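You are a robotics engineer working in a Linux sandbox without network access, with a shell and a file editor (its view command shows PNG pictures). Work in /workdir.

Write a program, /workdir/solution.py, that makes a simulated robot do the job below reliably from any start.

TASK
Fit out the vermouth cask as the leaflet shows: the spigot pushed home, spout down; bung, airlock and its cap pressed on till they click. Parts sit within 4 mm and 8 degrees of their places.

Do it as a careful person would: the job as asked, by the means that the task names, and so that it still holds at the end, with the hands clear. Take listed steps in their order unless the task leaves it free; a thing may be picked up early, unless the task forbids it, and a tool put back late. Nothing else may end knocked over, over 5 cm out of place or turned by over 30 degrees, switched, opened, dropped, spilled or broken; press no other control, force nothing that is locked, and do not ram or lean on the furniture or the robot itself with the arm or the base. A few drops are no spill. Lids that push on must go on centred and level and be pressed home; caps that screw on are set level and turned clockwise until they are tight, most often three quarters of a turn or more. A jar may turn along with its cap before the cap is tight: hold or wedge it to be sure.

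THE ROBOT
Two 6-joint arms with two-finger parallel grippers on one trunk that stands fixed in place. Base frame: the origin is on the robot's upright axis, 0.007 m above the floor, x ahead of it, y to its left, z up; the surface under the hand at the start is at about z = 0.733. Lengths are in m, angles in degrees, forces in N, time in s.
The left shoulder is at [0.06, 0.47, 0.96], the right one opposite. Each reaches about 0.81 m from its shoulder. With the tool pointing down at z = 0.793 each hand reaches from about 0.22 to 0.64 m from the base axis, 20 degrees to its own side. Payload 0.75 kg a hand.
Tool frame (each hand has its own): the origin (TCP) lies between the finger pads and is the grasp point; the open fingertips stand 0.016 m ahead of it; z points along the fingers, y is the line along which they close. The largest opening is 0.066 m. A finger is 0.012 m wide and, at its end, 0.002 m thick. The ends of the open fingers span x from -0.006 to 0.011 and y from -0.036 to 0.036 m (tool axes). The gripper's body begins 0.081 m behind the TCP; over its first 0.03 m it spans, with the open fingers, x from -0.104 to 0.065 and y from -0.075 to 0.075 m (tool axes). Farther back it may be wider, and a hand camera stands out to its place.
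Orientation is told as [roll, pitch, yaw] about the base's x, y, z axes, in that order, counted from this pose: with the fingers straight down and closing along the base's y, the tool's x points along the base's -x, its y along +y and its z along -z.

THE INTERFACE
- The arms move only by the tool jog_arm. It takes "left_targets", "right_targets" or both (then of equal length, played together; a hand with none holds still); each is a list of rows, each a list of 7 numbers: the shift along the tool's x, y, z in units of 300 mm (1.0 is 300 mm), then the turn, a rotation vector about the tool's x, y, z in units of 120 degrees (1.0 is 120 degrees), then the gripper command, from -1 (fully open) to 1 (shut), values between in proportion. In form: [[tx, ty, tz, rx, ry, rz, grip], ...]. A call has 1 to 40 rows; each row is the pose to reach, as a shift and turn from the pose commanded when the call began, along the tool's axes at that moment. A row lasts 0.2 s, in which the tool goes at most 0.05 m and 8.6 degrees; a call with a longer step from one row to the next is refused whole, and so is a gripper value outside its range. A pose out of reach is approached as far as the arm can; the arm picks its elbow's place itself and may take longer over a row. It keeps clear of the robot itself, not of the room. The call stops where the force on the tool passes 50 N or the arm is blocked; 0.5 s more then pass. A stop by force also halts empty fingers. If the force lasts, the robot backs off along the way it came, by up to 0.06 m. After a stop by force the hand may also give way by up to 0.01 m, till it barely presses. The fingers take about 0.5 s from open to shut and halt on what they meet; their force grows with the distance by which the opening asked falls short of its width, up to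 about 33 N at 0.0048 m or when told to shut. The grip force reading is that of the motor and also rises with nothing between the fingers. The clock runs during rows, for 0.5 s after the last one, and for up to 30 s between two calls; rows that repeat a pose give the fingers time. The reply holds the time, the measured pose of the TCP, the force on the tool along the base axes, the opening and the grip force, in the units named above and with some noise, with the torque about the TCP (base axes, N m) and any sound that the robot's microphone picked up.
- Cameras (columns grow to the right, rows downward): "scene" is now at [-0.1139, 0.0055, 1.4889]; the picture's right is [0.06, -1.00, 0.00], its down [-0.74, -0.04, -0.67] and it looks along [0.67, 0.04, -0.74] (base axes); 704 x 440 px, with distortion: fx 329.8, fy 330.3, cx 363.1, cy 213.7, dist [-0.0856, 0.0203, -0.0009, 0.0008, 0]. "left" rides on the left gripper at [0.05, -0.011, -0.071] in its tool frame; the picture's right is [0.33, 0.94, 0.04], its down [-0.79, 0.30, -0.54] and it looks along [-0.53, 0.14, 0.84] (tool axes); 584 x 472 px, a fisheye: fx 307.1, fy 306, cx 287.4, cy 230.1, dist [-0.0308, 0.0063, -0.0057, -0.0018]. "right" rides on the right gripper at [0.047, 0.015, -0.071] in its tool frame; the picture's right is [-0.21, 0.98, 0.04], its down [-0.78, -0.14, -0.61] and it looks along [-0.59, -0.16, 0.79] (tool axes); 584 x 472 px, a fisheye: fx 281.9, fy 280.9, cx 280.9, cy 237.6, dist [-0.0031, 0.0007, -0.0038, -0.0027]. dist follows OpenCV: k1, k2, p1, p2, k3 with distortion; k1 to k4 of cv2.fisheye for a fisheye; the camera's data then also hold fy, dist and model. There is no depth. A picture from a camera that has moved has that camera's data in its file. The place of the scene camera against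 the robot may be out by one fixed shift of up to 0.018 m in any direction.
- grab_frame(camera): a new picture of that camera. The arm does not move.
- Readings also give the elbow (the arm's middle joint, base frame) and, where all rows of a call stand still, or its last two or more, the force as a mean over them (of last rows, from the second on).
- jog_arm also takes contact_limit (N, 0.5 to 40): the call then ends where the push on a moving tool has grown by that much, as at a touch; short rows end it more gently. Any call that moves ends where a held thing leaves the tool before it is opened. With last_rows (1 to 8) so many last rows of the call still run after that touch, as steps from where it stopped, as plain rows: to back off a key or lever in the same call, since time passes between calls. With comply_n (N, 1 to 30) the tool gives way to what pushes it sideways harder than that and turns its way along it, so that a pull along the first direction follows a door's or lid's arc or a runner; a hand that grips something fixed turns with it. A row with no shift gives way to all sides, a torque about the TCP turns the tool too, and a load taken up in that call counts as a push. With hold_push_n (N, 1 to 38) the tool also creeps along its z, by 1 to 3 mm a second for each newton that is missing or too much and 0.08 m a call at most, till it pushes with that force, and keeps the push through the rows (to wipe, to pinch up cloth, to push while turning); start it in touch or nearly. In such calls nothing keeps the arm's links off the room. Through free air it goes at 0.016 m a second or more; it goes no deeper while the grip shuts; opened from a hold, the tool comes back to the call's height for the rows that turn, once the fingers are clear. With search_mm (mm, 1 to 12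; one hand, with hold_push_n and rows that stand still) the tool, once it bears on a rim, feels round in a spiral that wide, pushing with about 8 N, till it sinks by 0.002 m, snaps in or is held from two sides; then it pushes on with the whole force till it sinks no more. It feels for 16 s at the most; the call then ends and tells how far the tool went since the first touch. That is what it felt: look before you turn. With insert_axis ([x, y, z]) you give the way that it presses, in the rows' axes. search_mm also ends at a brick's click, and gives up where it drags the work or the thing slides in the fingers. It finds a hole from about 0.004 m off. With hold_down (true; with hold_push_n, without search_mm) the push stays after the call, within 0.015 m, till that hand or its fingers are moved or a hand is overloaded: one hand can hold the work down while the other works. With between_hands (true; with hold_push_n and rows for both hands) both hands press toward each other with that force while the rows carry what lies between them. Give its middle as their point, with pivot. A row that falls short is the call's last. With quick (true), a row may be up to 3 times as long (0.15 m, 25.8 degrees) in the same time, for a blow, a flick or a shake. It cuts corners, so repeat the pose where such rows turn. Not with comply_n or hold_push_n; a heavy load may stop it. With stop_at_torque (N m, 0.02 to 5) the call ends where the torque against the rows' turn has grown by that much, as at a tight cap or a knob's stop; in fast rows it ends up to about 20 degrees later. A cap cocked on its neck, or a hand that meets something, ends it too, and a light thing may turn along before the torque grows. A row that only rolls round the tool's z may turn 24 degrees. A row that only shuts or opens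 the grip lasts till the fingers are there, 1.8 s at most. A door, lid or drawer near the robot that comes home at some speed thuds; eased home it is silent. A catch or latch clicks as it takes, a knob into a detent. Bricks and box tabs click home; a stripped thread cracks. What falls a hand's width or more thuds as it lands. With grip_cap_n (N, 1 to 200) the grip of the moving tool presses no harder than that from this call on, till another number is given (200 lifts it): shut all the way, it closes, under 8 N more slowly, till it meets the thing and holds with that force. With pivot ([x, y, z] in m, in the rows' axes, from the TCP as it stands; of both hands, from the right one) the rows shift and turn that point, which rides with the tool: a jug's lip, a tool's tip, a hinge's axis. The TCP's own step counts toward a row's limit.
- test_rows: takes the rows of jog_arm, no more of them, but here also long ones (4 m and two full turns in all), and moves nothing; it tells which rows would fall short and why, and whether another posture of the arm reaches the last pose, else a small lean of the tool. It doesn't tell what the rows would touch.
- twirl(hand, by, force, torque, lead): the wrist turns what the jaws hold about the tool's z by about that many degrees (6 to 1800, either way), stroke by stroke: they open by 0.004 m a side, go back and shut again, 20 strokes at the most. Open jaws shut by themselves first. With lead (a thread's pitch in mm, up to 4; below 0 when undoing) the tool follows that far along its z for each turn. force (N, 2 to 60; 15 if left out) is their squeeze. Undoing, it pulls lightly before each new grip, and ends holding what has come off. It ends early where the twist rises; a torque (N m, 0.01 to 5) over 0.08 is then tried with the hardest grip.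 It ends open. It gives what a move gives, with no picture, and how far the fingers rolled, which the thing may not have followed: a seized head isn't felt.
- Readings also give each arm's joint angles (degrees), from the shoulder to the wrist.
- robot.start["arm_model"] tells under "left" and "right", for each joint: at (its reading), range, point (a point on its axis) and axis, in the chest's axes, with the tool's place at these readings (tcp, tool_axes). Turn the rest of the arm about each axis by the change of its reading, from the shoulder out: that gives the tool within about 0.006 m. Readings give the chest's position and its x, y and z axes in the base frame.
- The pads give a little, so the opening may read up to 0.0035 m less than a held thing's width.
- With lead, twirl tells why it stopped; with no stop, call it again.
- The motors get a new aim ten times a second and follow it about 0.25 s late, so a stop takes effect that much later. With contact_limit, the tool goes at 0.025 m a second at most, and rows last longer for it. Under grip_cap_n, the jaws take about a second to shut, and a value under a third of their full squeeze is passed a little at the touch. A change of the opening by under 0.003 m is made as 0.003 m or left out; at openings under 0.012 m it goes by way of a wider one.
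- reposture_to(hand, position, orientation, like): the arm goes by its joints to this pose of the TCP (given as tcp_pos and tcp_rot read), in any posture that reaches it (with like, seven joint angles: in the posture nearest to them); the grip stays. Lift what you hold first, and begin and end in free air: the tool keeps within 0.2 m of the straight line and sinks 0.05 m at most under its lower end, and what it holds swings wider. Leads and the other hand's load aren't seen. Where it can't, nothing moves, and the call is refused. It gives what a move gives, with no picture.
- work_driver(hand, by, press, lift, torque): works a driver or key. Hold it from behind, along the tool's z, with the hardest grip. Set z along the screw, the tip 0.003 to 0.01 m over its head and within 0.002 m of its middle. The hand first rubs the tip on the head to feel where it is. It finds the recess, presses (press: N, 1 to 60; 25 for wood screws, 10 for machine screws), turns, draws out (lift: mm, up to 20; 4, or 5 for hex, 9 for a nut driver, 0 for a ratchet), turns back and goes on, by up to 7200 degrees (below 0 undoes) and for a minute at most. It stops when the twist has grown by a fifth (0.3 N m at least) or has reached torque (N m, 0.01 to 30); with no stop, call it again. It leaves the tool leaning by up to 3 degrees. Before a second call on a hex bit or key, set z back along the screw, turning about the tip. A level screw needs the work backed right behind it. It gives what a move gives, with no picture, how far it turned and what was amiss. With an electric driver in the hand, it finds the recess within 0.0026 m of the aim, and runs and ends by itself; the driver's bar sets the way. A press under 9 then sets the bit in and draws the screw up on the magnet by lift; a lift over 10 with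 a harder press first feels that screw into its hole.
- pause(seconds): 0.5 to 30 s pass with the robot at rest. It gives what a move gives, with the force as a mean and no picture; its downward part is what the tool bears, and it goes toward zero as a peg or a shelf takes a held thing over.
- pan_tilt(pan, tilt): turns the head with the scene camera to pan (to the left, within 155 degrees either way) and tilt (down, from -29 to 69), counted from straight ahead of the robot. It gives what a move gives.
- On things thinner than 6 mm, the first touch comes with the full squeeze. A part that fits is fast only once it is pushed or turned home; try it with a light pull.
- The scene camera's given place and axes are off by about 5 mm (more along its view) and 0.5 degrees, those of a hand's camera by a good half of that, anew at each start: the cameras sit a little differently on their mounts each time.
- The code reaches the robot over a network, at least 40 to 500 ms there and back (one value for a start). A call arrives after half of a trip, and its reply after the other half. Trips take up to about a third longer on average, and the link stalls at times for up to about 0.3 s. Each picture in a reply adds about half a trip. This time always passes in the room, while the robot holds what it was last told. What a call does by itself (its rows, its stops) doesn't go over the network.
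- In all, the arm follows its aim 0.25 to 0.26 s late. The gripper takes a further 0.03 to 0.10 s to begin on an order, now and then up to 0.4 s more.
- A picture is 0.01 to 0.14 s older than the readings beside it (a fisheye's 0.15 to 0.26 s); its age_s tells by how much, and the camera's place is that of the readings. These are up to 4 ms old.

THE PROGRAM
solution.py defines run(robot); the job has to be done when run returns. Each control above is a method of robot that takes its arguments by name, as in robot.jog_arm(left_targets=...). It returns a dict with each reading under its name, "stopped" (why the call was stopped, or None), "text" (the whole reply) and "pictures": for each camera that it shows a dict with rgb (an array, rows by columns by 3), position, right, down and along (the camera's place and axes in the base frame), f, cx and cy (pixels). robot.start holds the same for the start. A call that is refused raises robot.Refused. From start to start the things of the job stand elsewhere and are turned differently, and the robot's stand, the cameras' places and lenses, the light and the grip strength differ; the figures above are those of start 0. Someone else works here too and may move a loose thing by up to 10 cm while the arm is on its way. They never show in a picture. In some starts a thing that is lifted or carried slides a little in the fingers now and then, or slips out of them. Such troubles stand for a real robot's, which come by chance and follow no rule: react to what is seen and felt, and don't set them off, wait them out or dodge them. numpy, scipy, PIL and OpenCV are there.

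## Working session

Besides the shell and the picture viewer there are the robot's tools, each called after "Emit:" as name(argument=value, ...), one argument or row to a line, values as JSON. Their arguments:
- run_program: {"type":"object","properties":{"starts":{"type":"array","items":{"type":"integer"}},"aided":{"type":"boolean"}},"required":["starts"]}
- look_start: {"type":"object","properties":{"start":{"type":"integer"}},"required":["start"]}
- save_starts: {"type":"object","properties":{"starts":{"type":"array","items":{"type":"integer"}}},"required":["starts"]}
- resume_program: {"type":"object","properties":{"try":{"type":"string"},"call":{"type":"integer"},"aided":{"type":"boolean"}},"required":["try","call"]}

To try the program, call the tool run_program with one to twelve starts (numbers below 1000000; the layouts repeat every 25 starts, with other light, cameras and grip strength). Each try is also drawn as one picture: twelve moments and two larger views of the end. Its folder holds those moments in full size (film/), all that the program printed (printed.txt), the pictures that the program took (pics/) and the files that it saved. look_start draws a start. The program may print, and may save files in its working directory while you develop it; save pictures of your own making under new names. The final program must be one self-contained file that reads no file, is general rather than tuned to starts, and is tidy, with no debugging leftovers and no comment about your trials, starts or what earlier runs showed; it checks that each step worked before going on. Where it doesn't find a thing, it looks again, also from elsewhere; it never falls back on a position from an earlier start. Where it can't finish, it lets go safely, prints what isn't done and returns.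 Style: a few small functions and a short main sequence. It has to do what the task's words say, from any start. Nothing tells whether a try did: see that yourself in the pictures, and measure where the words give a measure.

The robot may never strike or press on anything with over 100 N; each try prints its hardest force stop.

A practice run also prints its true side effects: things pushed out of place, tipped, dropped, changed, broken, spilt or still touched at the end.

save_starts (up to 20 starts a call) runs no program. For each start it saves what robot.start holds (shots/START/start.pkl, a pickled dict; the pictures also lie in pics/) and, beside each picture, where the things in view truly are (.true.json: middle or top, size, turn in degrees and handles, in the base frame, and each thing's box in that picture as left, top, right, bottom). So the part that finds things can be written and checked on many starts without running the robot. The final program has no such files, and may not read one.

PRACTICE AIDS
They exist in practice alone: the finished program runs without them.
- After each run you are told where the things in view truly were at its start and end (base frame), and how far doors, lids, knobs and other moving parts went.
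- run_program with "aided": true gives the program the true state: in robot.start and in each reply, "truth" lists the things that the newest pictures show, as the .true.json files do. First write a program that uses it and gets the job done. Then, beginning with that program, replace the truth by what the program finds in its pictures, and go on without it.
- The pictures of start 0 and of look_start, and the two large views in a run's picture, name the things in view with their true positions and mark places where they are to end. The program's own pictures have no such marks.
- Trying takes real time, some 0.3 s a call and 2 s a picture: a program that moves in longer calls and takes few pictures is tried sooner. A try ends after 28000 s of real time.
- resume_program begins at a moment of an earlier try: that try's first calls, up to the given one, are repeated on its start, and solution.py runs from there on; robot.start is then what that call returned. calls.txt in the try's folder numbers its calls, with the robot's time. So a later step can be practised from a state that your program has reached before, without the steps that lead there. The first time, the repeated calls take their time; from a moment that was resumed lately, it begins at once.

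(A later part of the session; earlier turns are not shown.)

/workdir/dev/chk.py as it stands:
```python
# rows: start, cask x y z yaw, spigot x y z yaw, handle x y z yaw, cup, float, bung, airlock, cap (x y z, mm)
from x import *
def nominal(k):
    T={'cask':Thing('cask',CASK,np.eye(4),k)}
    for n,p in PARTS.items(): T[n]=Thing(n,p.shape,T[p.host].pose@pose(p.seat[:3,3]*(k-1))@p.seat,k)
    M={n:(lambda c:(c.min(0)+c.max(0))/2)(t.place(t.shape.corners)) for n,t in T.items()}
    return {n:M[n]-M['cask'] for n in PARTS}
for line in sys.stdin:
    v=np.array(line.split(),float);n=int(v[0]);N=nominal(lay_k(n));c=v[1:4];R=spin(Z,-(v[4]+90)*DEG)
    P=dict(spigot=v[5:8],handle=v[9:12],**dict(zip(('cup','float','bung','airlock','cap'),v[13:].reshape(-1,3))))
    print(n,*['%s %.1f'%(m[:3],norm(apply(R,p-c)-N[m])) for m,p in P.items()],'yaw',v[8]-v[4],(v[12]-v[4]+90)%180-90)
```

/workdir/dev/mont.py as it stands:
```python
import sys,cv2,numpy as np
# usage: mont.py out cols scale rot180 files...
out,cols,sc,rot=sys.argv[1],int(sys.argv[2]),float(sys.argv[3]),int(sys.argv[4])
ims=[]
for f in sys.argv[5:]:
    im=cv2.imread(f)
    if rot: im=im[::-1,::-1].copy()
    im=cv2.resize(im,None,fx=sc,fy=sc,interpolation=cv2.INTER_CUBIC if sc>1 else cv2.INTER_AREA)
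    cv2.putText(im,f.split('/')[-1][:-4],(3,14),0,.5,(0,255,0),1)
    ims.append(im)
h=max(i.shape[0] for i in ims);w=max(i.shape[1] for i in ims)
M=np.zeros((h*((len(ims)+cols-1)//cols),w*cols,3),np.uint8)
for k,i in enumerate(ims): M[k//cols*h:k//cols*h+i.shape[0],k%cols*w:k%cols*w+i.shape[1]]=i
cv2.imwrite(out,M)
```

Emit:
run_program(
  starts=[1311,1309,1401,1404,1406,1408,1409,1410,1412,1415,1418,1420],
)

```text
start 1311: the program ran to its end; ended at 1093 s after 480 calls; force stops 0; side effects: none; picture: runs/086_start1311/film.png
truly, at the start (base frame, m): vermouth cask middle [0.394, 0.13, 0.833], turned -70.0 degrees; wooden spigot middle [0.416, 0.256, 0.758], turned -74.0 degrees; spigot handle middle [0.474, -0.044, 0.757], turned 176.0 degrees; copper drip cup middle [0.237, 0.408, 0.75], turned 155.0 degrees; airlock float middle [0.363, -0.057, 0.762], turned 43.0 degrees; bored bung middle [0.61, -0.171, 0.75], turned 125.0 degrees; airlock cap middle [0.406, -0.211, 0.75], turned -89.0 degrees; tap rest middle [0.311, 0.349, 0.757], turned -99.0 degrees; fittings block middle [0.586, -0.045, 0.748], turned -71.0 degrees; leaflet middle [0.524, 0.431, 0.873], turned -58.0 degrees
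truly, at the end (base frame, m): vermouth cask middle [0.395, 0.13, 0.833], turned -70.0 degrees; wooden spigot middle [0.331, 0.108, 0.806], turned -70.0 degrees; spigot handle middle [0.297, 0.095, 0.828], turned 110.0 degrees; copper drip cup middle [0.299, 0.096, 0.762], turned 10.0 degrees; airlock float middle [0.438, 0.145, 0.98], turned 61.0 degrees; bored bung middle [0.437, 0.146, 0.932], turned 115.0 degrees; airlock body middle [0.437, 0.146, 0.961], turned 166.0 degrees; airlock cap middle [0.437, 0.146, 1.0], turned -128.0 degrees; tap rest middle [0.311, 0.349, 0.757], turned -99.0 degrees; leaflet middle [0.524, 0.431, 0.873], turned -58.0 degrees
Looking again, because the spigot is not where it should be
All parts are fitted.

start 1309: the program ran to its end; ended at 1087 s after 493 calls; force stops 0; side effects: none; picture: runs/086_start1309/film.png
truly, at the start (base frame, m): vermouth cask middle [0.44, 0.154, 0.836], turned -105.0 degrees; wooden spigot middle [0.544, 0.287, 0.753], turned -129.0 degrees; spigot handle middle [0.249, -0.203, 0.757], turned -159.0 degrees; copper drip cup middle [0.333, 0.412, 0.75], turned -108.0 degrees; airlock float middle [0.337, -0.005, 0.763], turned 57.0 degrees; bored bung middle [0.395, 0.008, 0.75], turned -102.0 degrees; airlock body middle [0.236, -0.066, 0.756], turned 121.0 degrees; airlock cap middle [0.547, 0.011, 0.75], turned -51.0 degrees; fittings block middle [0.494, -0.175, 0.748], turned -121.0 degrees; tap rest middle [0.495, 0.318, 0.758], turned -107.0 degrees
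truly, at the end (base frame, m): vermouth cask middle [0.44, 0.154, 0.836], turned -105.0 degrees; wooden spigot middle [0.373, 0.172, 0.808], turned -105.0 degrees; spigot handle middle [0.338, 0.181, 0.831], turned 76.0 degrees; copper drip cup middle [0.338, 0.18, 0.762], turned 100.0 degrees; airlock float middle [0.486, 0.141, 0.987], turned 98.0 degrees; bored bung middle [0.485, 0.142, 0.937], turned -166.0 degrees; airlock body middle [0.485, 0.142, 0.967], turned -15.0 degrees; airlock cap middle [0.485, 0.142, 1.006], turned 41.0 degrees; tap rest middle [0.493, 0.316, 0.758], turned -108.0 degrees
Looking again, because stopped in row 5 (left hand): the held thing left the tool; the commanded pose is now the measured one
Looking again, because stopped in row 5 (left hand): the held thing left the tool; the commanded pose is now the measured one
All parts are fitted.

start 1401: the program ran to its end; ended at 685 s after 315 calls; force stops 0; side effects: none; picture: runs/086_start1401/film.png
truly, at the start (base frame, m): vermouth cask middle [0.392, 0.012, 0.834], turned -103.0 degrees; wooden spigot middle [0.403, 0.3, 0.754], turned -102.0 degrees; spigot handle middle [0.342, 0.23, 0.761], turned 36.0 degrees; copper drip cup middle [0.217, -0.342, 0.754], turned -88.0 degrees; airlock float middle [0.239, -0.222, 0.766], turned 152.0 degrees; bored bung middle [0.237, -0.063, 0.754], turned 136.0 degrees; airlock body middle [0.514, -0.171, 0.76], turned -89.0 degrees; airlock cap middle [0.502, 0.188, 0.754], turned 28.0 degrees; tap rest middle [0.436, 0.237, 0.761], turned -99.0 degrees; fittings block middle [0.406, -0.249, 0.78], turned -88.0 degrees; leaflet middle [0.657, 0.129, 0.87], turned -100.0 degrees
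truly, at the end (base frame, m): vermouth cask middle [0.392, 0.012, 0.834], turned -103.0 degrees; wooden spigot middle [0.329, 0.026, 0.808], turned -103.0 degrees; spigot handle middle [0.295, 0.033, 0.83], turned -103.0 degrees; copper drip cup middle [0.296, 0.033, 0.766], turned 50.0 degrees; airlock float middle [0.435, 0.002, 0.975], turned 55.0 degrees; bored bung middle [0.434, 0.002, 0.928], turned 48.0 degrees; airlock body middle [0.434, 0.002, 0.957], turned -95.0 degrees; airlock cap middle [0.434, 0.002, 0.993], turned 61.0 degrees; fittings block middle [0.406, -0.249, 0.78], turned -88.0 degrees; tap rest middle [0.436, 0.237, 0.761], turned -99.0 degrees
All parts are fitted.

start 1404: the program ran to its end; ended at 902 s after 435 calls; force stops 1, the hardest at 50 N; side effects: none; picture: runs/086_start1404/film.png
truly, at the start (base frame, m): vermouth cask middle [0.332, 0.129, 0.832], turned -103.0 degrees; wooden spigot middle [0.268, 0.394, 0.752], turned -177.0 degrees; spigot handle middle [0.593, -0.083, 0.758], turned 102.0 degrees; copper drip cup middle [0.314, -0.15, 0.752], turned -25.0 degrees; airlock float middle [0.263, -0.045, 0.764], turned -17.0 degrees; bored bung middle [0.473, -0.242, 0.752], turned -54.0 degrees; airlock body middle [0.324, -0.266, 0.757], turned 21.0 degrees; airlock cap middle [0.22, 0.311, 0.752], turned -38.0 degrees; tap rest middle [0.338, 0.299, 0.759], turned -136.0 degrees; fittings block middle [0.477, -0.091, 0.75], turned -52.0 degrees; leaflet middle [0.601, 0.286, 0.868], turned -81.0 degrees
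truly, at the end (base frame, m): vermouth cask middle [0.332, 0.129, 0.832], turned -103.0 degrees; wooden spigot middle [0.269, 0.144, 0.806], turned -103.0 degrees; spigot handle middle [0.235, 0.152, 0.828], turned 76.0 degrees; copper drip cup middle [0.236, 0.152, 0.763], turned -71.0 degrees; tap rest middle [0.338, 0.299, 0.759], turned -136.0 degrees; leaflet middle [0.601, 0.286, 0.868], turned -81.0 degrees
Looking again, because the cask is not where it was
All parts are fitted.

start 1406: the program ran to its end; ended at 675 s after 284 calls; force stops 0; side effects: none; picture: runs/086_start1406/film.png
truly, at the start (base frame, m): vermouth cask middle [0.379, 0.101, 0.836], turned -87.0 degrees; wooden spigot middle [0.448, 0.382, 0.746], turned 80.0 degrees; spigot handle middle [0.271, -0.229, 0.754], turned 108.0 degrees; copper drip cup middle [0.327, -0.047, 0.746], turned 138.0 degrees; airlock float middle [0.569, -0.174, 0.759], turned -72.0 degrees; bored bung middle [0.535, -0.108, 0.746], turned -137.0 degrees; airlock body middle [0.427, -0.255, 0.757], turned -129.0 degrees; airlock cap middle [0.315, 0.241, 0.746], turned 0.0 degrees; fittings block middle [0.441, -0.144, 0.744], turned -85.0 degrees
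truly, at the end (base frame, m): vermouth cask middle [0.378, 0.1, 0.836], turned -87.0 degrees; wooden spigot middle [0.306, 0.097, 0.807], turned -88.0 degrees; spigot handle middle [0.268, 0.095, 0.831], turned -87.0 degrees; copper drip cup middle [0.268, 0.096, 0.759], turned 154.0 degrees; airlock float middle [0.427, 0.103, 0.993], turned -79.0 degrees; bored bung middle [0.427, 0.103, 0.941], turned -88.0 degrees; airlock body middle [0.427, 0.103, 0.973], turned -87.0 degrees; airlock cap middle [0.427, 0.103, 1.014], turned 45.0 degrees; tap rest middle [0.366, 0.382, 0.754], turned -69.0 degrees
All parts are fitted.

start 1408: the program ran to its end; ended at 850 s after 341 calls; force stops 0; side effects: none; picture: runs/086_start1408/film.png
truly, at the start (base frame, m): vermouth cask middle [0.405, 0.203, 0.84], turned -91.0 degrees; wooden spigot middle [0.504, 0.491, 0.749], turned -38.0 degrees; spigot handle middle [0.289, -0.095, 0.756], turned -59.0 degrees; copper drip cup middle [0.325, 0.411, 0.749], turned -138.0 degrees; airlock float middle [0.371, 0.069, 0.762], turned -144.0 degrees; bored bung middle [0.431, -0.207, 0.749], turned 3.0 degrees; airlock body middle [0.593, 0.025, 0.755], turned 49.0 degrees; airlock cap middle [0.366, -0.214, 0.749], turned -87.0 degrees; fittings block middle [0.497, -0.112, 0.747], turned -45.0 degrees; tap rest middle [0.418, 0.379, 0.757], turned -136.0 degrees
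truly, at the end (base frame, m): vermouth cask middle [0.405, 0.203, 0.84], turned -91.0 degrees; wooden spigot middle [0.331, 0.204, 0.811], turned -91.0 degrees; spigot handle middle [0.292, 0.205, 0.835], turned 88.0 degrees; copper drip cup middle [0.292, 0.206, 0.762], turned 111.0 degrees; airlock float middle [0.455, 0.201, 1.001], turned 147.0 degrees; bored bung middle [0.454, 0.202, 0.948], turned -2.0 degrees; airlock body middle [0.454, 0.202, 0.98], turned 160.0 degrees; airlock cap middle [0.454, 0.202, 1.022], turned -167.0 degrees; tap rest middle [0.418, 0.379, 0.757], turned -136.0 degrees
All parts are fitted.

start 1409: the program ran to its end; ended at 610 s after 305 calls; force stops 0; side effects: none; picture: runs/086_start1409/film.png
truly, at the start (base frame, m): vermouth cask middle [0.44, 0.154, 0.836], turned -105.0 degrees; wooden spigot middle [0.543, 0.281, 0.754], turned -119.0 degrees; spigot handle middle [0.249, -0.203, 0.757], turned -159.0 degrees; copper drip cup middle [0.333, 0.412, 0.75], turned -108.0 degrees; airlock float middle [0.337, -0.005, 0.763], turned 57.0 degrees; bored bung middle [0.395, 0.008, 0.75], turned -102.0 degrees; airlock body middle [0.236, -0.066, 0.756], turned 121.0 degrees; airlock cap middle [0.547, 0.011, 0.75], turned -51.0 degrees; fittings block middle [0.494, -0.175, 0.748], turned -121.0 degrees; tap rest middle [0.495, 0.318, 0.758], turned -107.0 degrees
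truly, at the end (base frame, m): vermouth cask middle [0.439, 0.155, 0.836], turned -105.0 degrees; wooden spigot middle [0.372, 0.172, 0.808], turned -105.0 degrees; spigot handle middle [0.336, 0.181, 0.831], turned 78.0 degrees; copper drip cup middle [0.339, 0.182, 0.762], turned 108.0 degrees; airlock float middle [0.483, 0.142, 0.987], turned 82.0 degrees; bored bung middle [0.484, 0.143, 0.937], turned -126.0 degrees; airlock body middle [0.484, 0.143, 0.967], turned 95.0 degrees; airlock cap middle [0.484, 0.143, 1.006], turned 44.0 degrees; tap rest middle [0.495, 0.318, 0.758], turned -107.0 degrees
All parts are fitted.

start 1410: the program ran to its end; ended at 920 s after 401 calls; force stops 0; side effects: none; picture: runs/086_start1410/film.png
truly, at the start (base frame, m): vermouth cask middle [0.492, 0.091, 0.84], turned -89.0 degrees; wooden spigot middle [0.477, 0.354, 0.755], turned -98.0 degrees; spigot handle middle [0.31, -0.222, 0.762], turned -18.0 degrees; copper drip cup middle [0.506, 0.265, 0.755], turned -20.0 degrees; airlock float middle [0.418, -0.108, 0.767], turned -38.0 degrees; bored bung middle [0.334, -0.121, 0.755], turned 137.0 degrees; airlock body middle [0.249, -0.212, 0.761], turned 66.0 degrees; airlock cap middle [0.657, -0.174, 0.755], turned -177.0 degrees; fittings block middle [0.541, -0.211, 0.753], turned -79.0 degrees
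truly, at the end (base frame, m): vermouth cask middle [0.491, 0.091, 0.84], turned -89.0 degrees; wooden spigot middle [0.422, 0.091, 0.813], turned -89.0 degrees; spigot handle middle [0.386, 0.09, 0.835], turned -90.0 degrees; copper drip cup middle [0.386, 0.09, 0.767], turned 81.0 degrees; airlock float middle [0.539, 0.091, 0.991], turned -44.0 degrees; bored bung middle [0.538, 0.092, 0.941], turned 162.0 degrees; airlock body middle [0.538, 0.092, 0.971], turned -102.0 degrees; airlock cap middle [0.538, 0.092, 1.011], turned -140.0 degrees
Looking again, because the airlock is not where it should be
All parts are fitted.

start 1412: the program ran to its end; ended at 827 s after 358 calls; force stops 0; side effects: none; picture: runs/086_start1412/film.png
truly, at the start (base frame, m): vermouth cask middle [0.381, 0.04, 0.837], turned -79.0 degrees; wooden spigot middle [0.444, 0.288, 0.751], turned 45.0 degrees; spigot handle middle [0.274, -0.223, 0.758], turned 65.0 degrees; copper drip cup middle [0.286, 0.324, 0.751], turned -38.0 degrees; airlock float middle [0.349, -0.216, 0.764], turned -45.0 degrees; bored bung middle [0.54, -0.1, 0.751], turned 3.0 degrees; airlock body middle [0.333, -0.091, 0.757], turned -179.0 degrees; airlock cap middle [0.529, -0.331, 0.751], turned -108.0 degrees; tap rest middle [0.489, 0.225, 0.759], turned -92.0 degrees; fittings block middle [0.476, -0.225, 0.749], turned -112.0 degrees
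truly, at the end (base frame, m): vermouth cask middle [0.381, 0.04, 0.837], turned -79.0 degrees; wooden spigot middle [0.312, 0.027, 0.81], turned -79.0 degrees; spigot handle middle [0.276, 0.02, 0.832], turned 101.0 degrees; copper drip cup middle [0.278, 0.022, 0.764], turned 118.0 degrees; airlock float middle [0.428, 0.049, 0.989], turned -98.0 degrees; bored bung middle [0.427, 0.048, 0.939], turned -4.0 degrees; airlock body middle [0.427, 0.048, 0.969], turned -176.0 degrees; airlock cap middle [0.427, 0.048, 1.009], turned -137.0 degrees; fittings block middle [0.476, -0.225, 0.749], turned -112.0 degrees; tap rest middle [0.489, 0.225, 0.759], turned -92.0 degrees
Looking again, because the cup is not where it should be
All parts are fitted.

start 1415: the program ran to its end; ended at 956 s after 445 calls; force stops 0; side effects: none; picture: runs/086_start1415/film.png
truly, at the start (base frame, m): vermouth cask middle [0.406, 0.202, 0.833], turned -72.0 degrees; wooden spigot middle [0.35, 0.346, 0.752], turned -34.0 degrees; spigot handle middle [0.414, 0.094, 0.759], turned 125.0 degrees; copper drip cup middle [0.284, 0.459, 0.752], turned -103.0 degrees; airlock float middle [0.632, -0.082, 0.764], turned -140.0 degrees; bored bung middle [0.48, -0.164, 0.752], turned 180.0 degrees; airlock body middle [0.296, -0.048, 0.758], turned 174.0 degrees; airlock cap middle [0.386, -0.128, 0.752], turned -120.0 degrees; fittings block middle [0.504, -0.043, 0.75], turned -62.0 degrees; tap rest middle [0.415, 0.459, 0.759], turned -29.0 degrees; leaflet middle [0.678, 0.387, 0.88], turned -78.0 degrees
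truly, at the end (base frame, m): vermouth cask middle [0.406, 0.201, 0.833], turned -71.0 degrees; wooden spigot middle [0.344, 0.18, 0.807], turned -71.0 degrees; spigot handle middle [0.311, 0.169, 0.828], turned 109.0 degrees; copper drip cup middle [0.311, 0.17, 0.764], turned 48.0 degrees; airlock float middle [0.449, 0.215, 0.975], turned -20.0 degrees; bored bung middle [0.448, 0.215, 0.928], turned -176.0 degrees; airlock body middle [0.448, 0.215, 0.957], turned 123.0 degrees; airlock cap middle [0.448, 0.215, 0.994], turned -40.0 degrees; tap rest middle [0.415, 0.459, 0.759], turned -29.0 degrees
Looking again, because the cup is not where it should be
All parts are fitted.

start 1418: the program ran to its end; ended at 664 s after 319 calls; force stops 0; side effects: none; picture: runs/086_start1418/film.png
truly, at the start (base frame, m): vermouth cask middle [0.397, -0.001, 0.839], turned -105.0 degrees; wooden spigot middle [0.578, 0.142, 0.753], turned -117.0 degrees; spigot handle middle [0.323, -0.2, 0.76], turned 22.0 degrees; copper drip cup middle [0.304, 0.171, 0.753], turned 22.0 degrees; airlock float middle [0.424, -0.119, 0.765], turned -146.0 degrees; bored bung middle [0.197, -0.172, 0.753], turned 79.0 degrees; airlock body middle [0.374, -0.383, 0.759], turned 126.0 degrees; airlock cap middle [0.266, -0.296, 0.753], turned -159.0 degrees; fittings block middle [0.428, -0.254, 0.751], turned -136.0 degrees; tap rest middle [0.438, 0.254, 0.76], turned -147.0 degrees
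truly, at the end (base frame, m): vermouth cask middle [0.397, -0.002, 0.839], turned -105.0 degrees; wooden spigot middle [0.33, 0.016, 0.811], turned -105.0 degrees; spigot handle middle [0.294, 0.026, 0.834], turned 77.0 degrees; copper drip cup middle [0.294, 0.025, 0.765], turned 171.0 degrees; airlock float middle [0.443, -0.013, 0.99], turned 171.0 degrees; bored bung middle [0.442, -0.013, 0.94], turned -74.0 degrees; airlock body middle [0.442, -0.013, 0.97], turned -140.0 degrees; airlock cap middle [0.442, -0.013, 1.01], turned 111.0 degrees; fittings block middle [0.428, -0.254, 0.751], turned -136.0 degrees; tap rest middle [0.438, 0.254, 0.76], turned -147.0 degrees
All parts are fitted.

start 1420: the program ran to its end; ended at 791 s after 385 calls; force stops 0; side effects: none; picture: runs/086_start1420/film.png
truly, at the start (base frame, m): vermouth cask middle [0.393, 0.057, 0.837], turned -94.0 degrees; wooden spigot middle [0.375, 0.333, 0.748], turned -86.0 degrees; spigot handle middle [0.525, -0.132, 0.755], turned -19.0 degrees; copper drip cup middle [0.337, -0.216, 0.748], turned 145.0 degrees; airlock float middle [0.372, -0.102, 0.761], turned -106.0 degrees; bored bung middle [0.351, -0.292, 0.748], turned 86.0 degrees; airlock body middle [0.299, -0.113, 0.754], turned -142.0 degrees; airlock cap middle [0.523, 0.218, 0.748], turned 86.0 degrees; tap rest middle [0.423, 0.247, 0.756], turned -127.0 degrees; fittings block middle [0.443, -0.179, 0.746], turned -94.0 degrees; leaflet middle [0.69, 0.168, 0.858], turned -98.0 degrees
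truly, at the end (base frame, m): vermouth cask middle [0.393, 0.056, 0.837], turned -93.0 degrees; wooden spigot middle [0.321, 0.061, 0.809], turned -94.0 degrees; spigot handle middle [0.283, 0.062, 0.832], turned -94.0 degrees; copper drip cup middle [0.284, 0.062, 0.761], turned 169.0 degrees; airlock float middle [0.442, 0.053, 0.994], turned -58.0 degrees; bored bung middle [0.442, 0.053, 0.942], turned 84.0 degrees; airlock body middle [0.442, 0.053, 0.974], turned 68.0 degrees; airlock cap middle [0.442, 0.053, 1.015], turned 103.0 degrees; tap rest middle [0.423, 0.247, 0.756], turned -127.0 degrees; fittings block middle [0.443, -0.179, 0.746], turned -94.0 degrees
Looking again, because the airlock is not where it should be
All parts are fitted.
```

```bash
cd /workdir; cmp solution.py runs/086_start1420/solution.py && echo same; cd dev; cat > e086.txt <<'E'
1311 395 130 833 -70 331 108 806 -70 297 95 828 110 299 96 762 438 145 980 437 146 932 437 146 961 437 146 1000
1309 440 154 836 -105 373 172 808 -105 338 181 831 76 338 180 762 486 141 987 485 142 937 485 142 967 485 142 1006
1401 392 12 834 -103 329 26 808 -103 295 33 830 -103 296 33 766 435 2 975 434 2 928 434 2 957 434 2 993
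1404 332 129 832 -103 269 144 806 -103 235 152 828 76 236 152 763 nan nan nan nan nan nan nan nan nan nan nan nan
1406 378 100 836 -87 306 97 807 -88 268 95 831 -87 268 96 759 427 103 993 427 103 941 427 103 973 427 103 1014
1408 405 203 840 -91 331 204 811 -91 292 205 835 88 292 206 762 455 201 1001 454 202 948 454 202 980 454 202 1022
1409 439 155 836 -105 372 172 808 -105 336 181 831 78 339 182 762 483 142 987 484 143 937 484 143 967 484 143 1006
1410 491 91 840 -89 422 91 813 -89 386 90 835 -90 386 90 767 539 91 991 538 92 941 538 92 971 538 92 1011
1412 381 40 837 -79 312 27 810 -79 276 20 832 101 278 22 764 428 49 989 427 48 939 427 48 969 427 48 1009
1415 406 201 833 -71 344 180 807 -71 311 169 828 109 311 170 764 449 215 975 448 215 928 448 215 957 448 215 994
1418 397 -2 839 -105 330 16 811 -105 294 26 834 77 294 25 765 443 -13 990 442 -13 940 442 -13 970 442 -13 1010
1420 393 56 837 -93 321 61 809 -94 283 62 832 -94 284 62 761 442 53 994 442 53 942 442 53 974 442 53 1015
E
python chk.py < e086.txt; cd ../runs; grep -n -i "stop\|snap\|click\|thud" 086_start1404/calls.txt | cut -c1-200; ls 086_start1404/pics/*.png | tail -22 | xargs -n1 basename | tr '\n' ' '; python ../dev/mont.py /tmp/m.png 7 0.47 0 $(ls 086_start1404/pics/*.png | tail -28)
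```

```text
same
1311 spi 2.2 han 3.8 cup 1.0 flo 1.7 bun 1.2 air 1.2 cap 2.1 yaw 0.0 0.0
1309 spi 2.1 han 3.5 cup 1.5 flo 2.3 bun 0.5 air 0.7 cap 0.7 yaw 0.0 1.0
1401 spi 2.0 han 3.1 cup 1.3 flo 2.2 bun 0.5 air 1.7 cap 1.4 yaw 0.0 0.0
1404 spi 2.1 han 2.6 cup 0.8 flo nan bun nan air nan cap nan yaw 0.0 -1.0
1406 spi 2.3 han 3.5 cup 1.9 flo 1.3 bun 0.8 air 1.1 cap 1.3 yaw -1.0 0.0
1408 spi 1.5 han 3.4 cup 1.8 flo 2.5 bun 1.1 air 1.3 cap 1.8 yaw 0.0 -1.0
1409 spi 2.4 han 3.8 cup 1.5 flo 2.1 bun 0.5 air 0.7 cap 0.7 yaw 0.0 3.0
1410 spi 1.9 han 3.5 cup 0.9 flo 2.7 bun 1.0 air 1.1 cap 2.0 yaw 0.0 -1.0
1412 spi 1.0 han 3.6 cup 2.1 flo 2.6 bun 1.5 air 1.6 cap 2.3 yaw 0.0 0.0
1415 spi 1.7 han 3.6 cup 1.8 flo 1.8 bun 0.6 air 1.0 cap 1.1 yaw 0.0 0.0
1418 spi 2.1 han 3.6 cup 1.5 flo 1.9 bun 1.0 air 1.1 cap 1.5 yaw 0.0 2.0
1420 spi 1.8 han 3.4 cup 0.5 flo 1.7 bun 0.9 air 1.5 cap 1.8 yaw -1.0 -1.0
341_right.png 343_right.png 349_right.png 361_right.png 371_left.png 386_left.png 393_right.png 401_right.png 403_right.png 407_right.png 417_right.png 425_left.png 434_left.png 436_left.png 440_left.png 446_left.png 451_left.png 460_left.png 462_left.png 465_left.png 474_left.png 482_left.png 
```

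View /tmp/m.png

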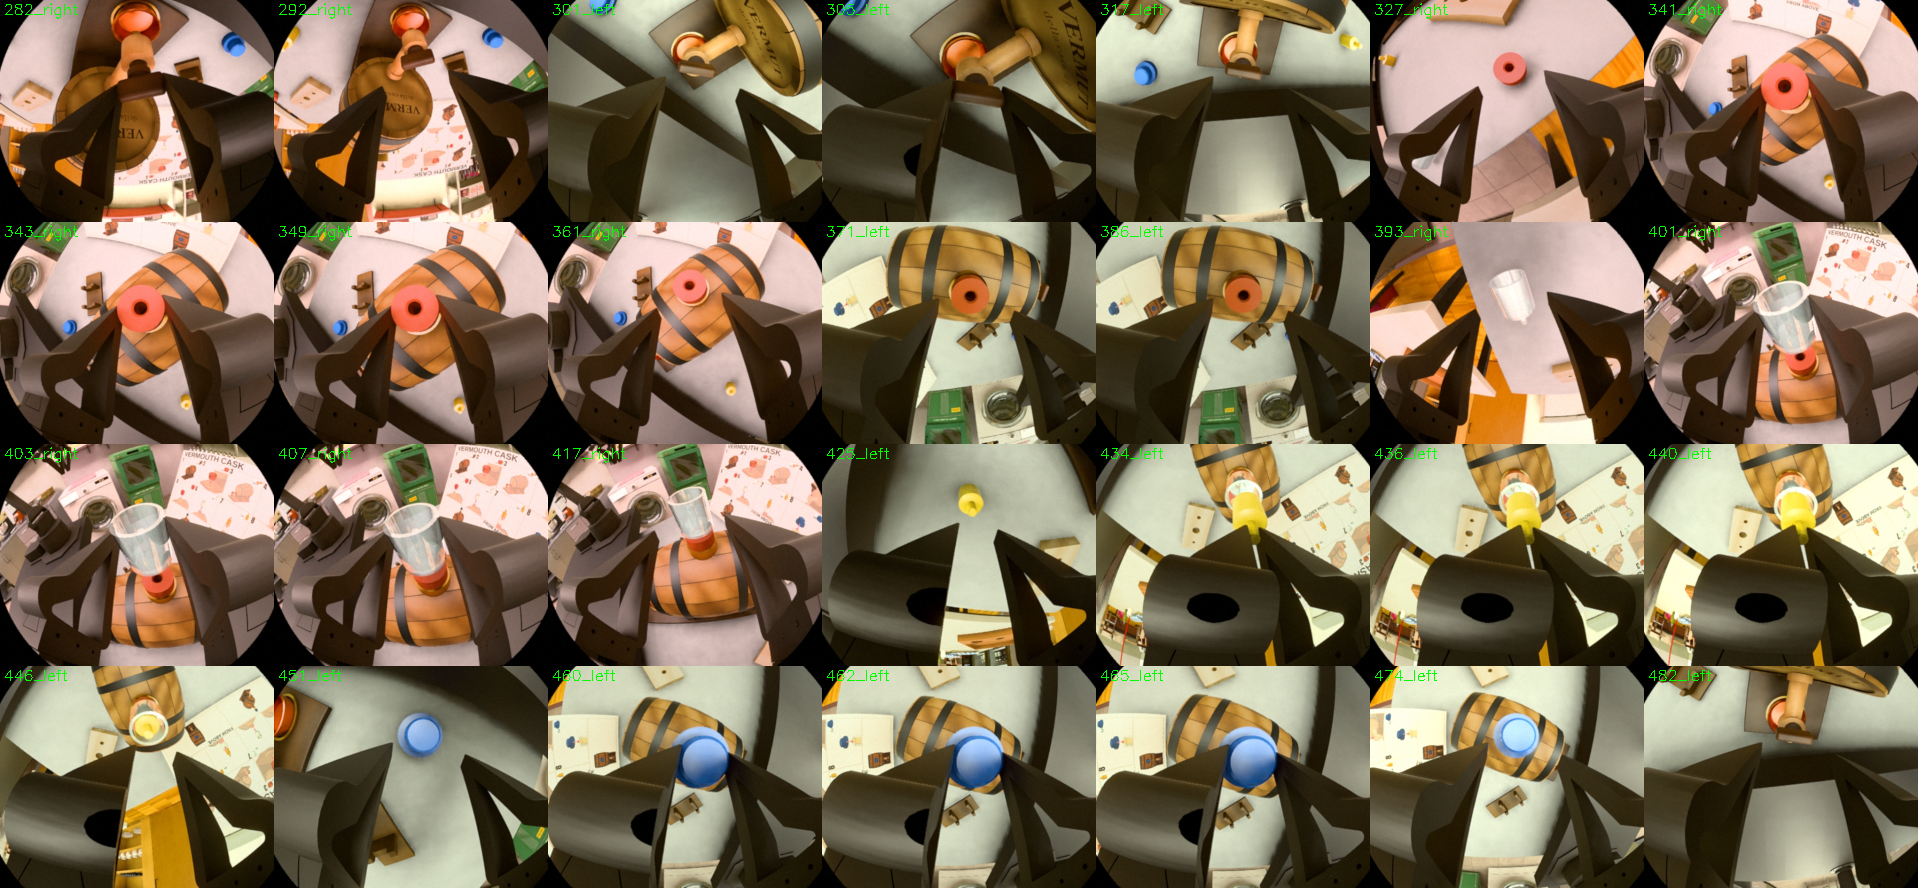

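View /workdir/runs/086_start1404/film.png

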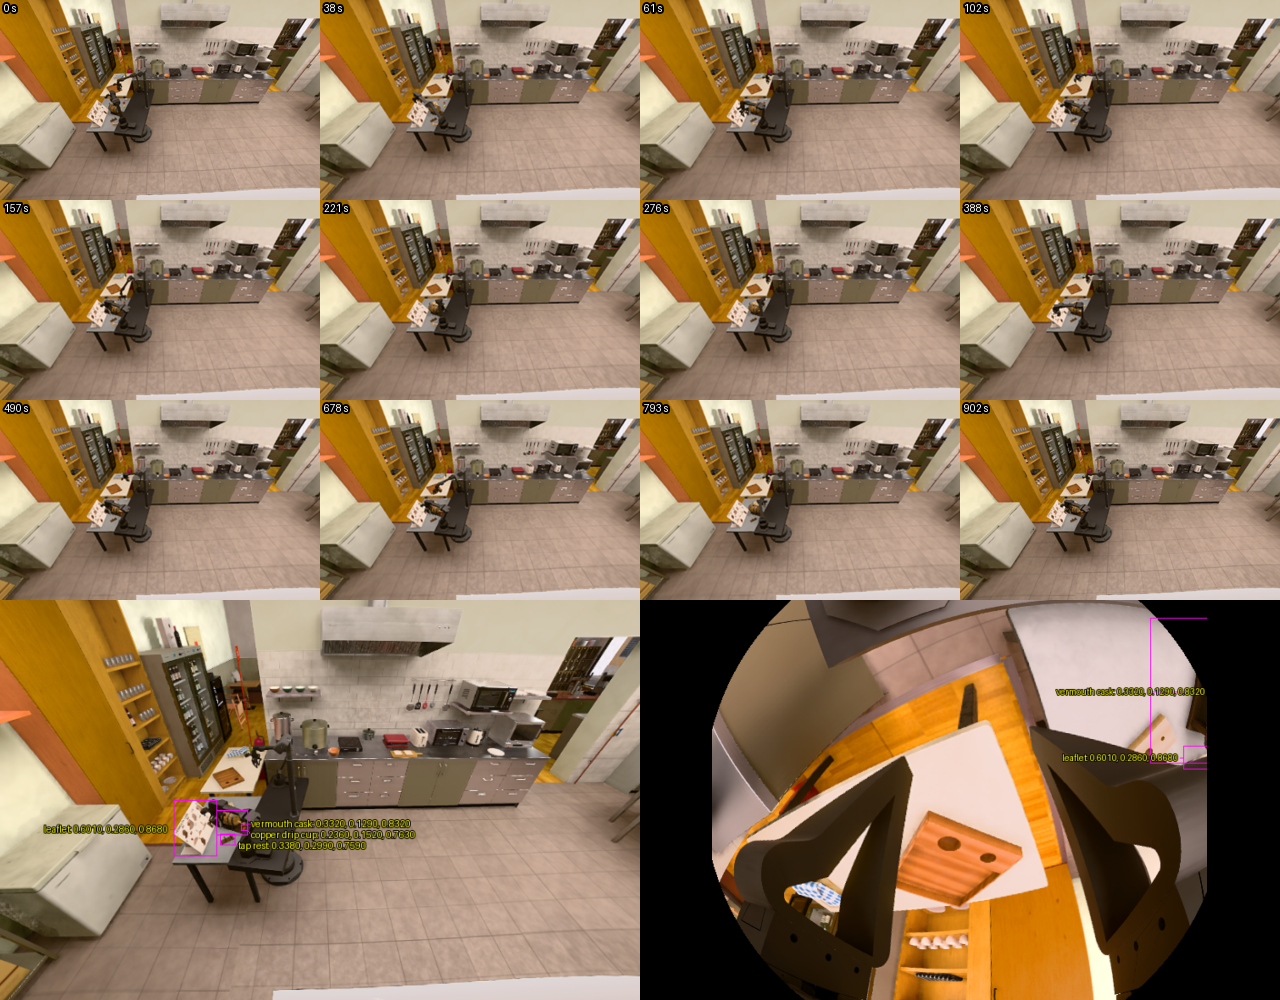

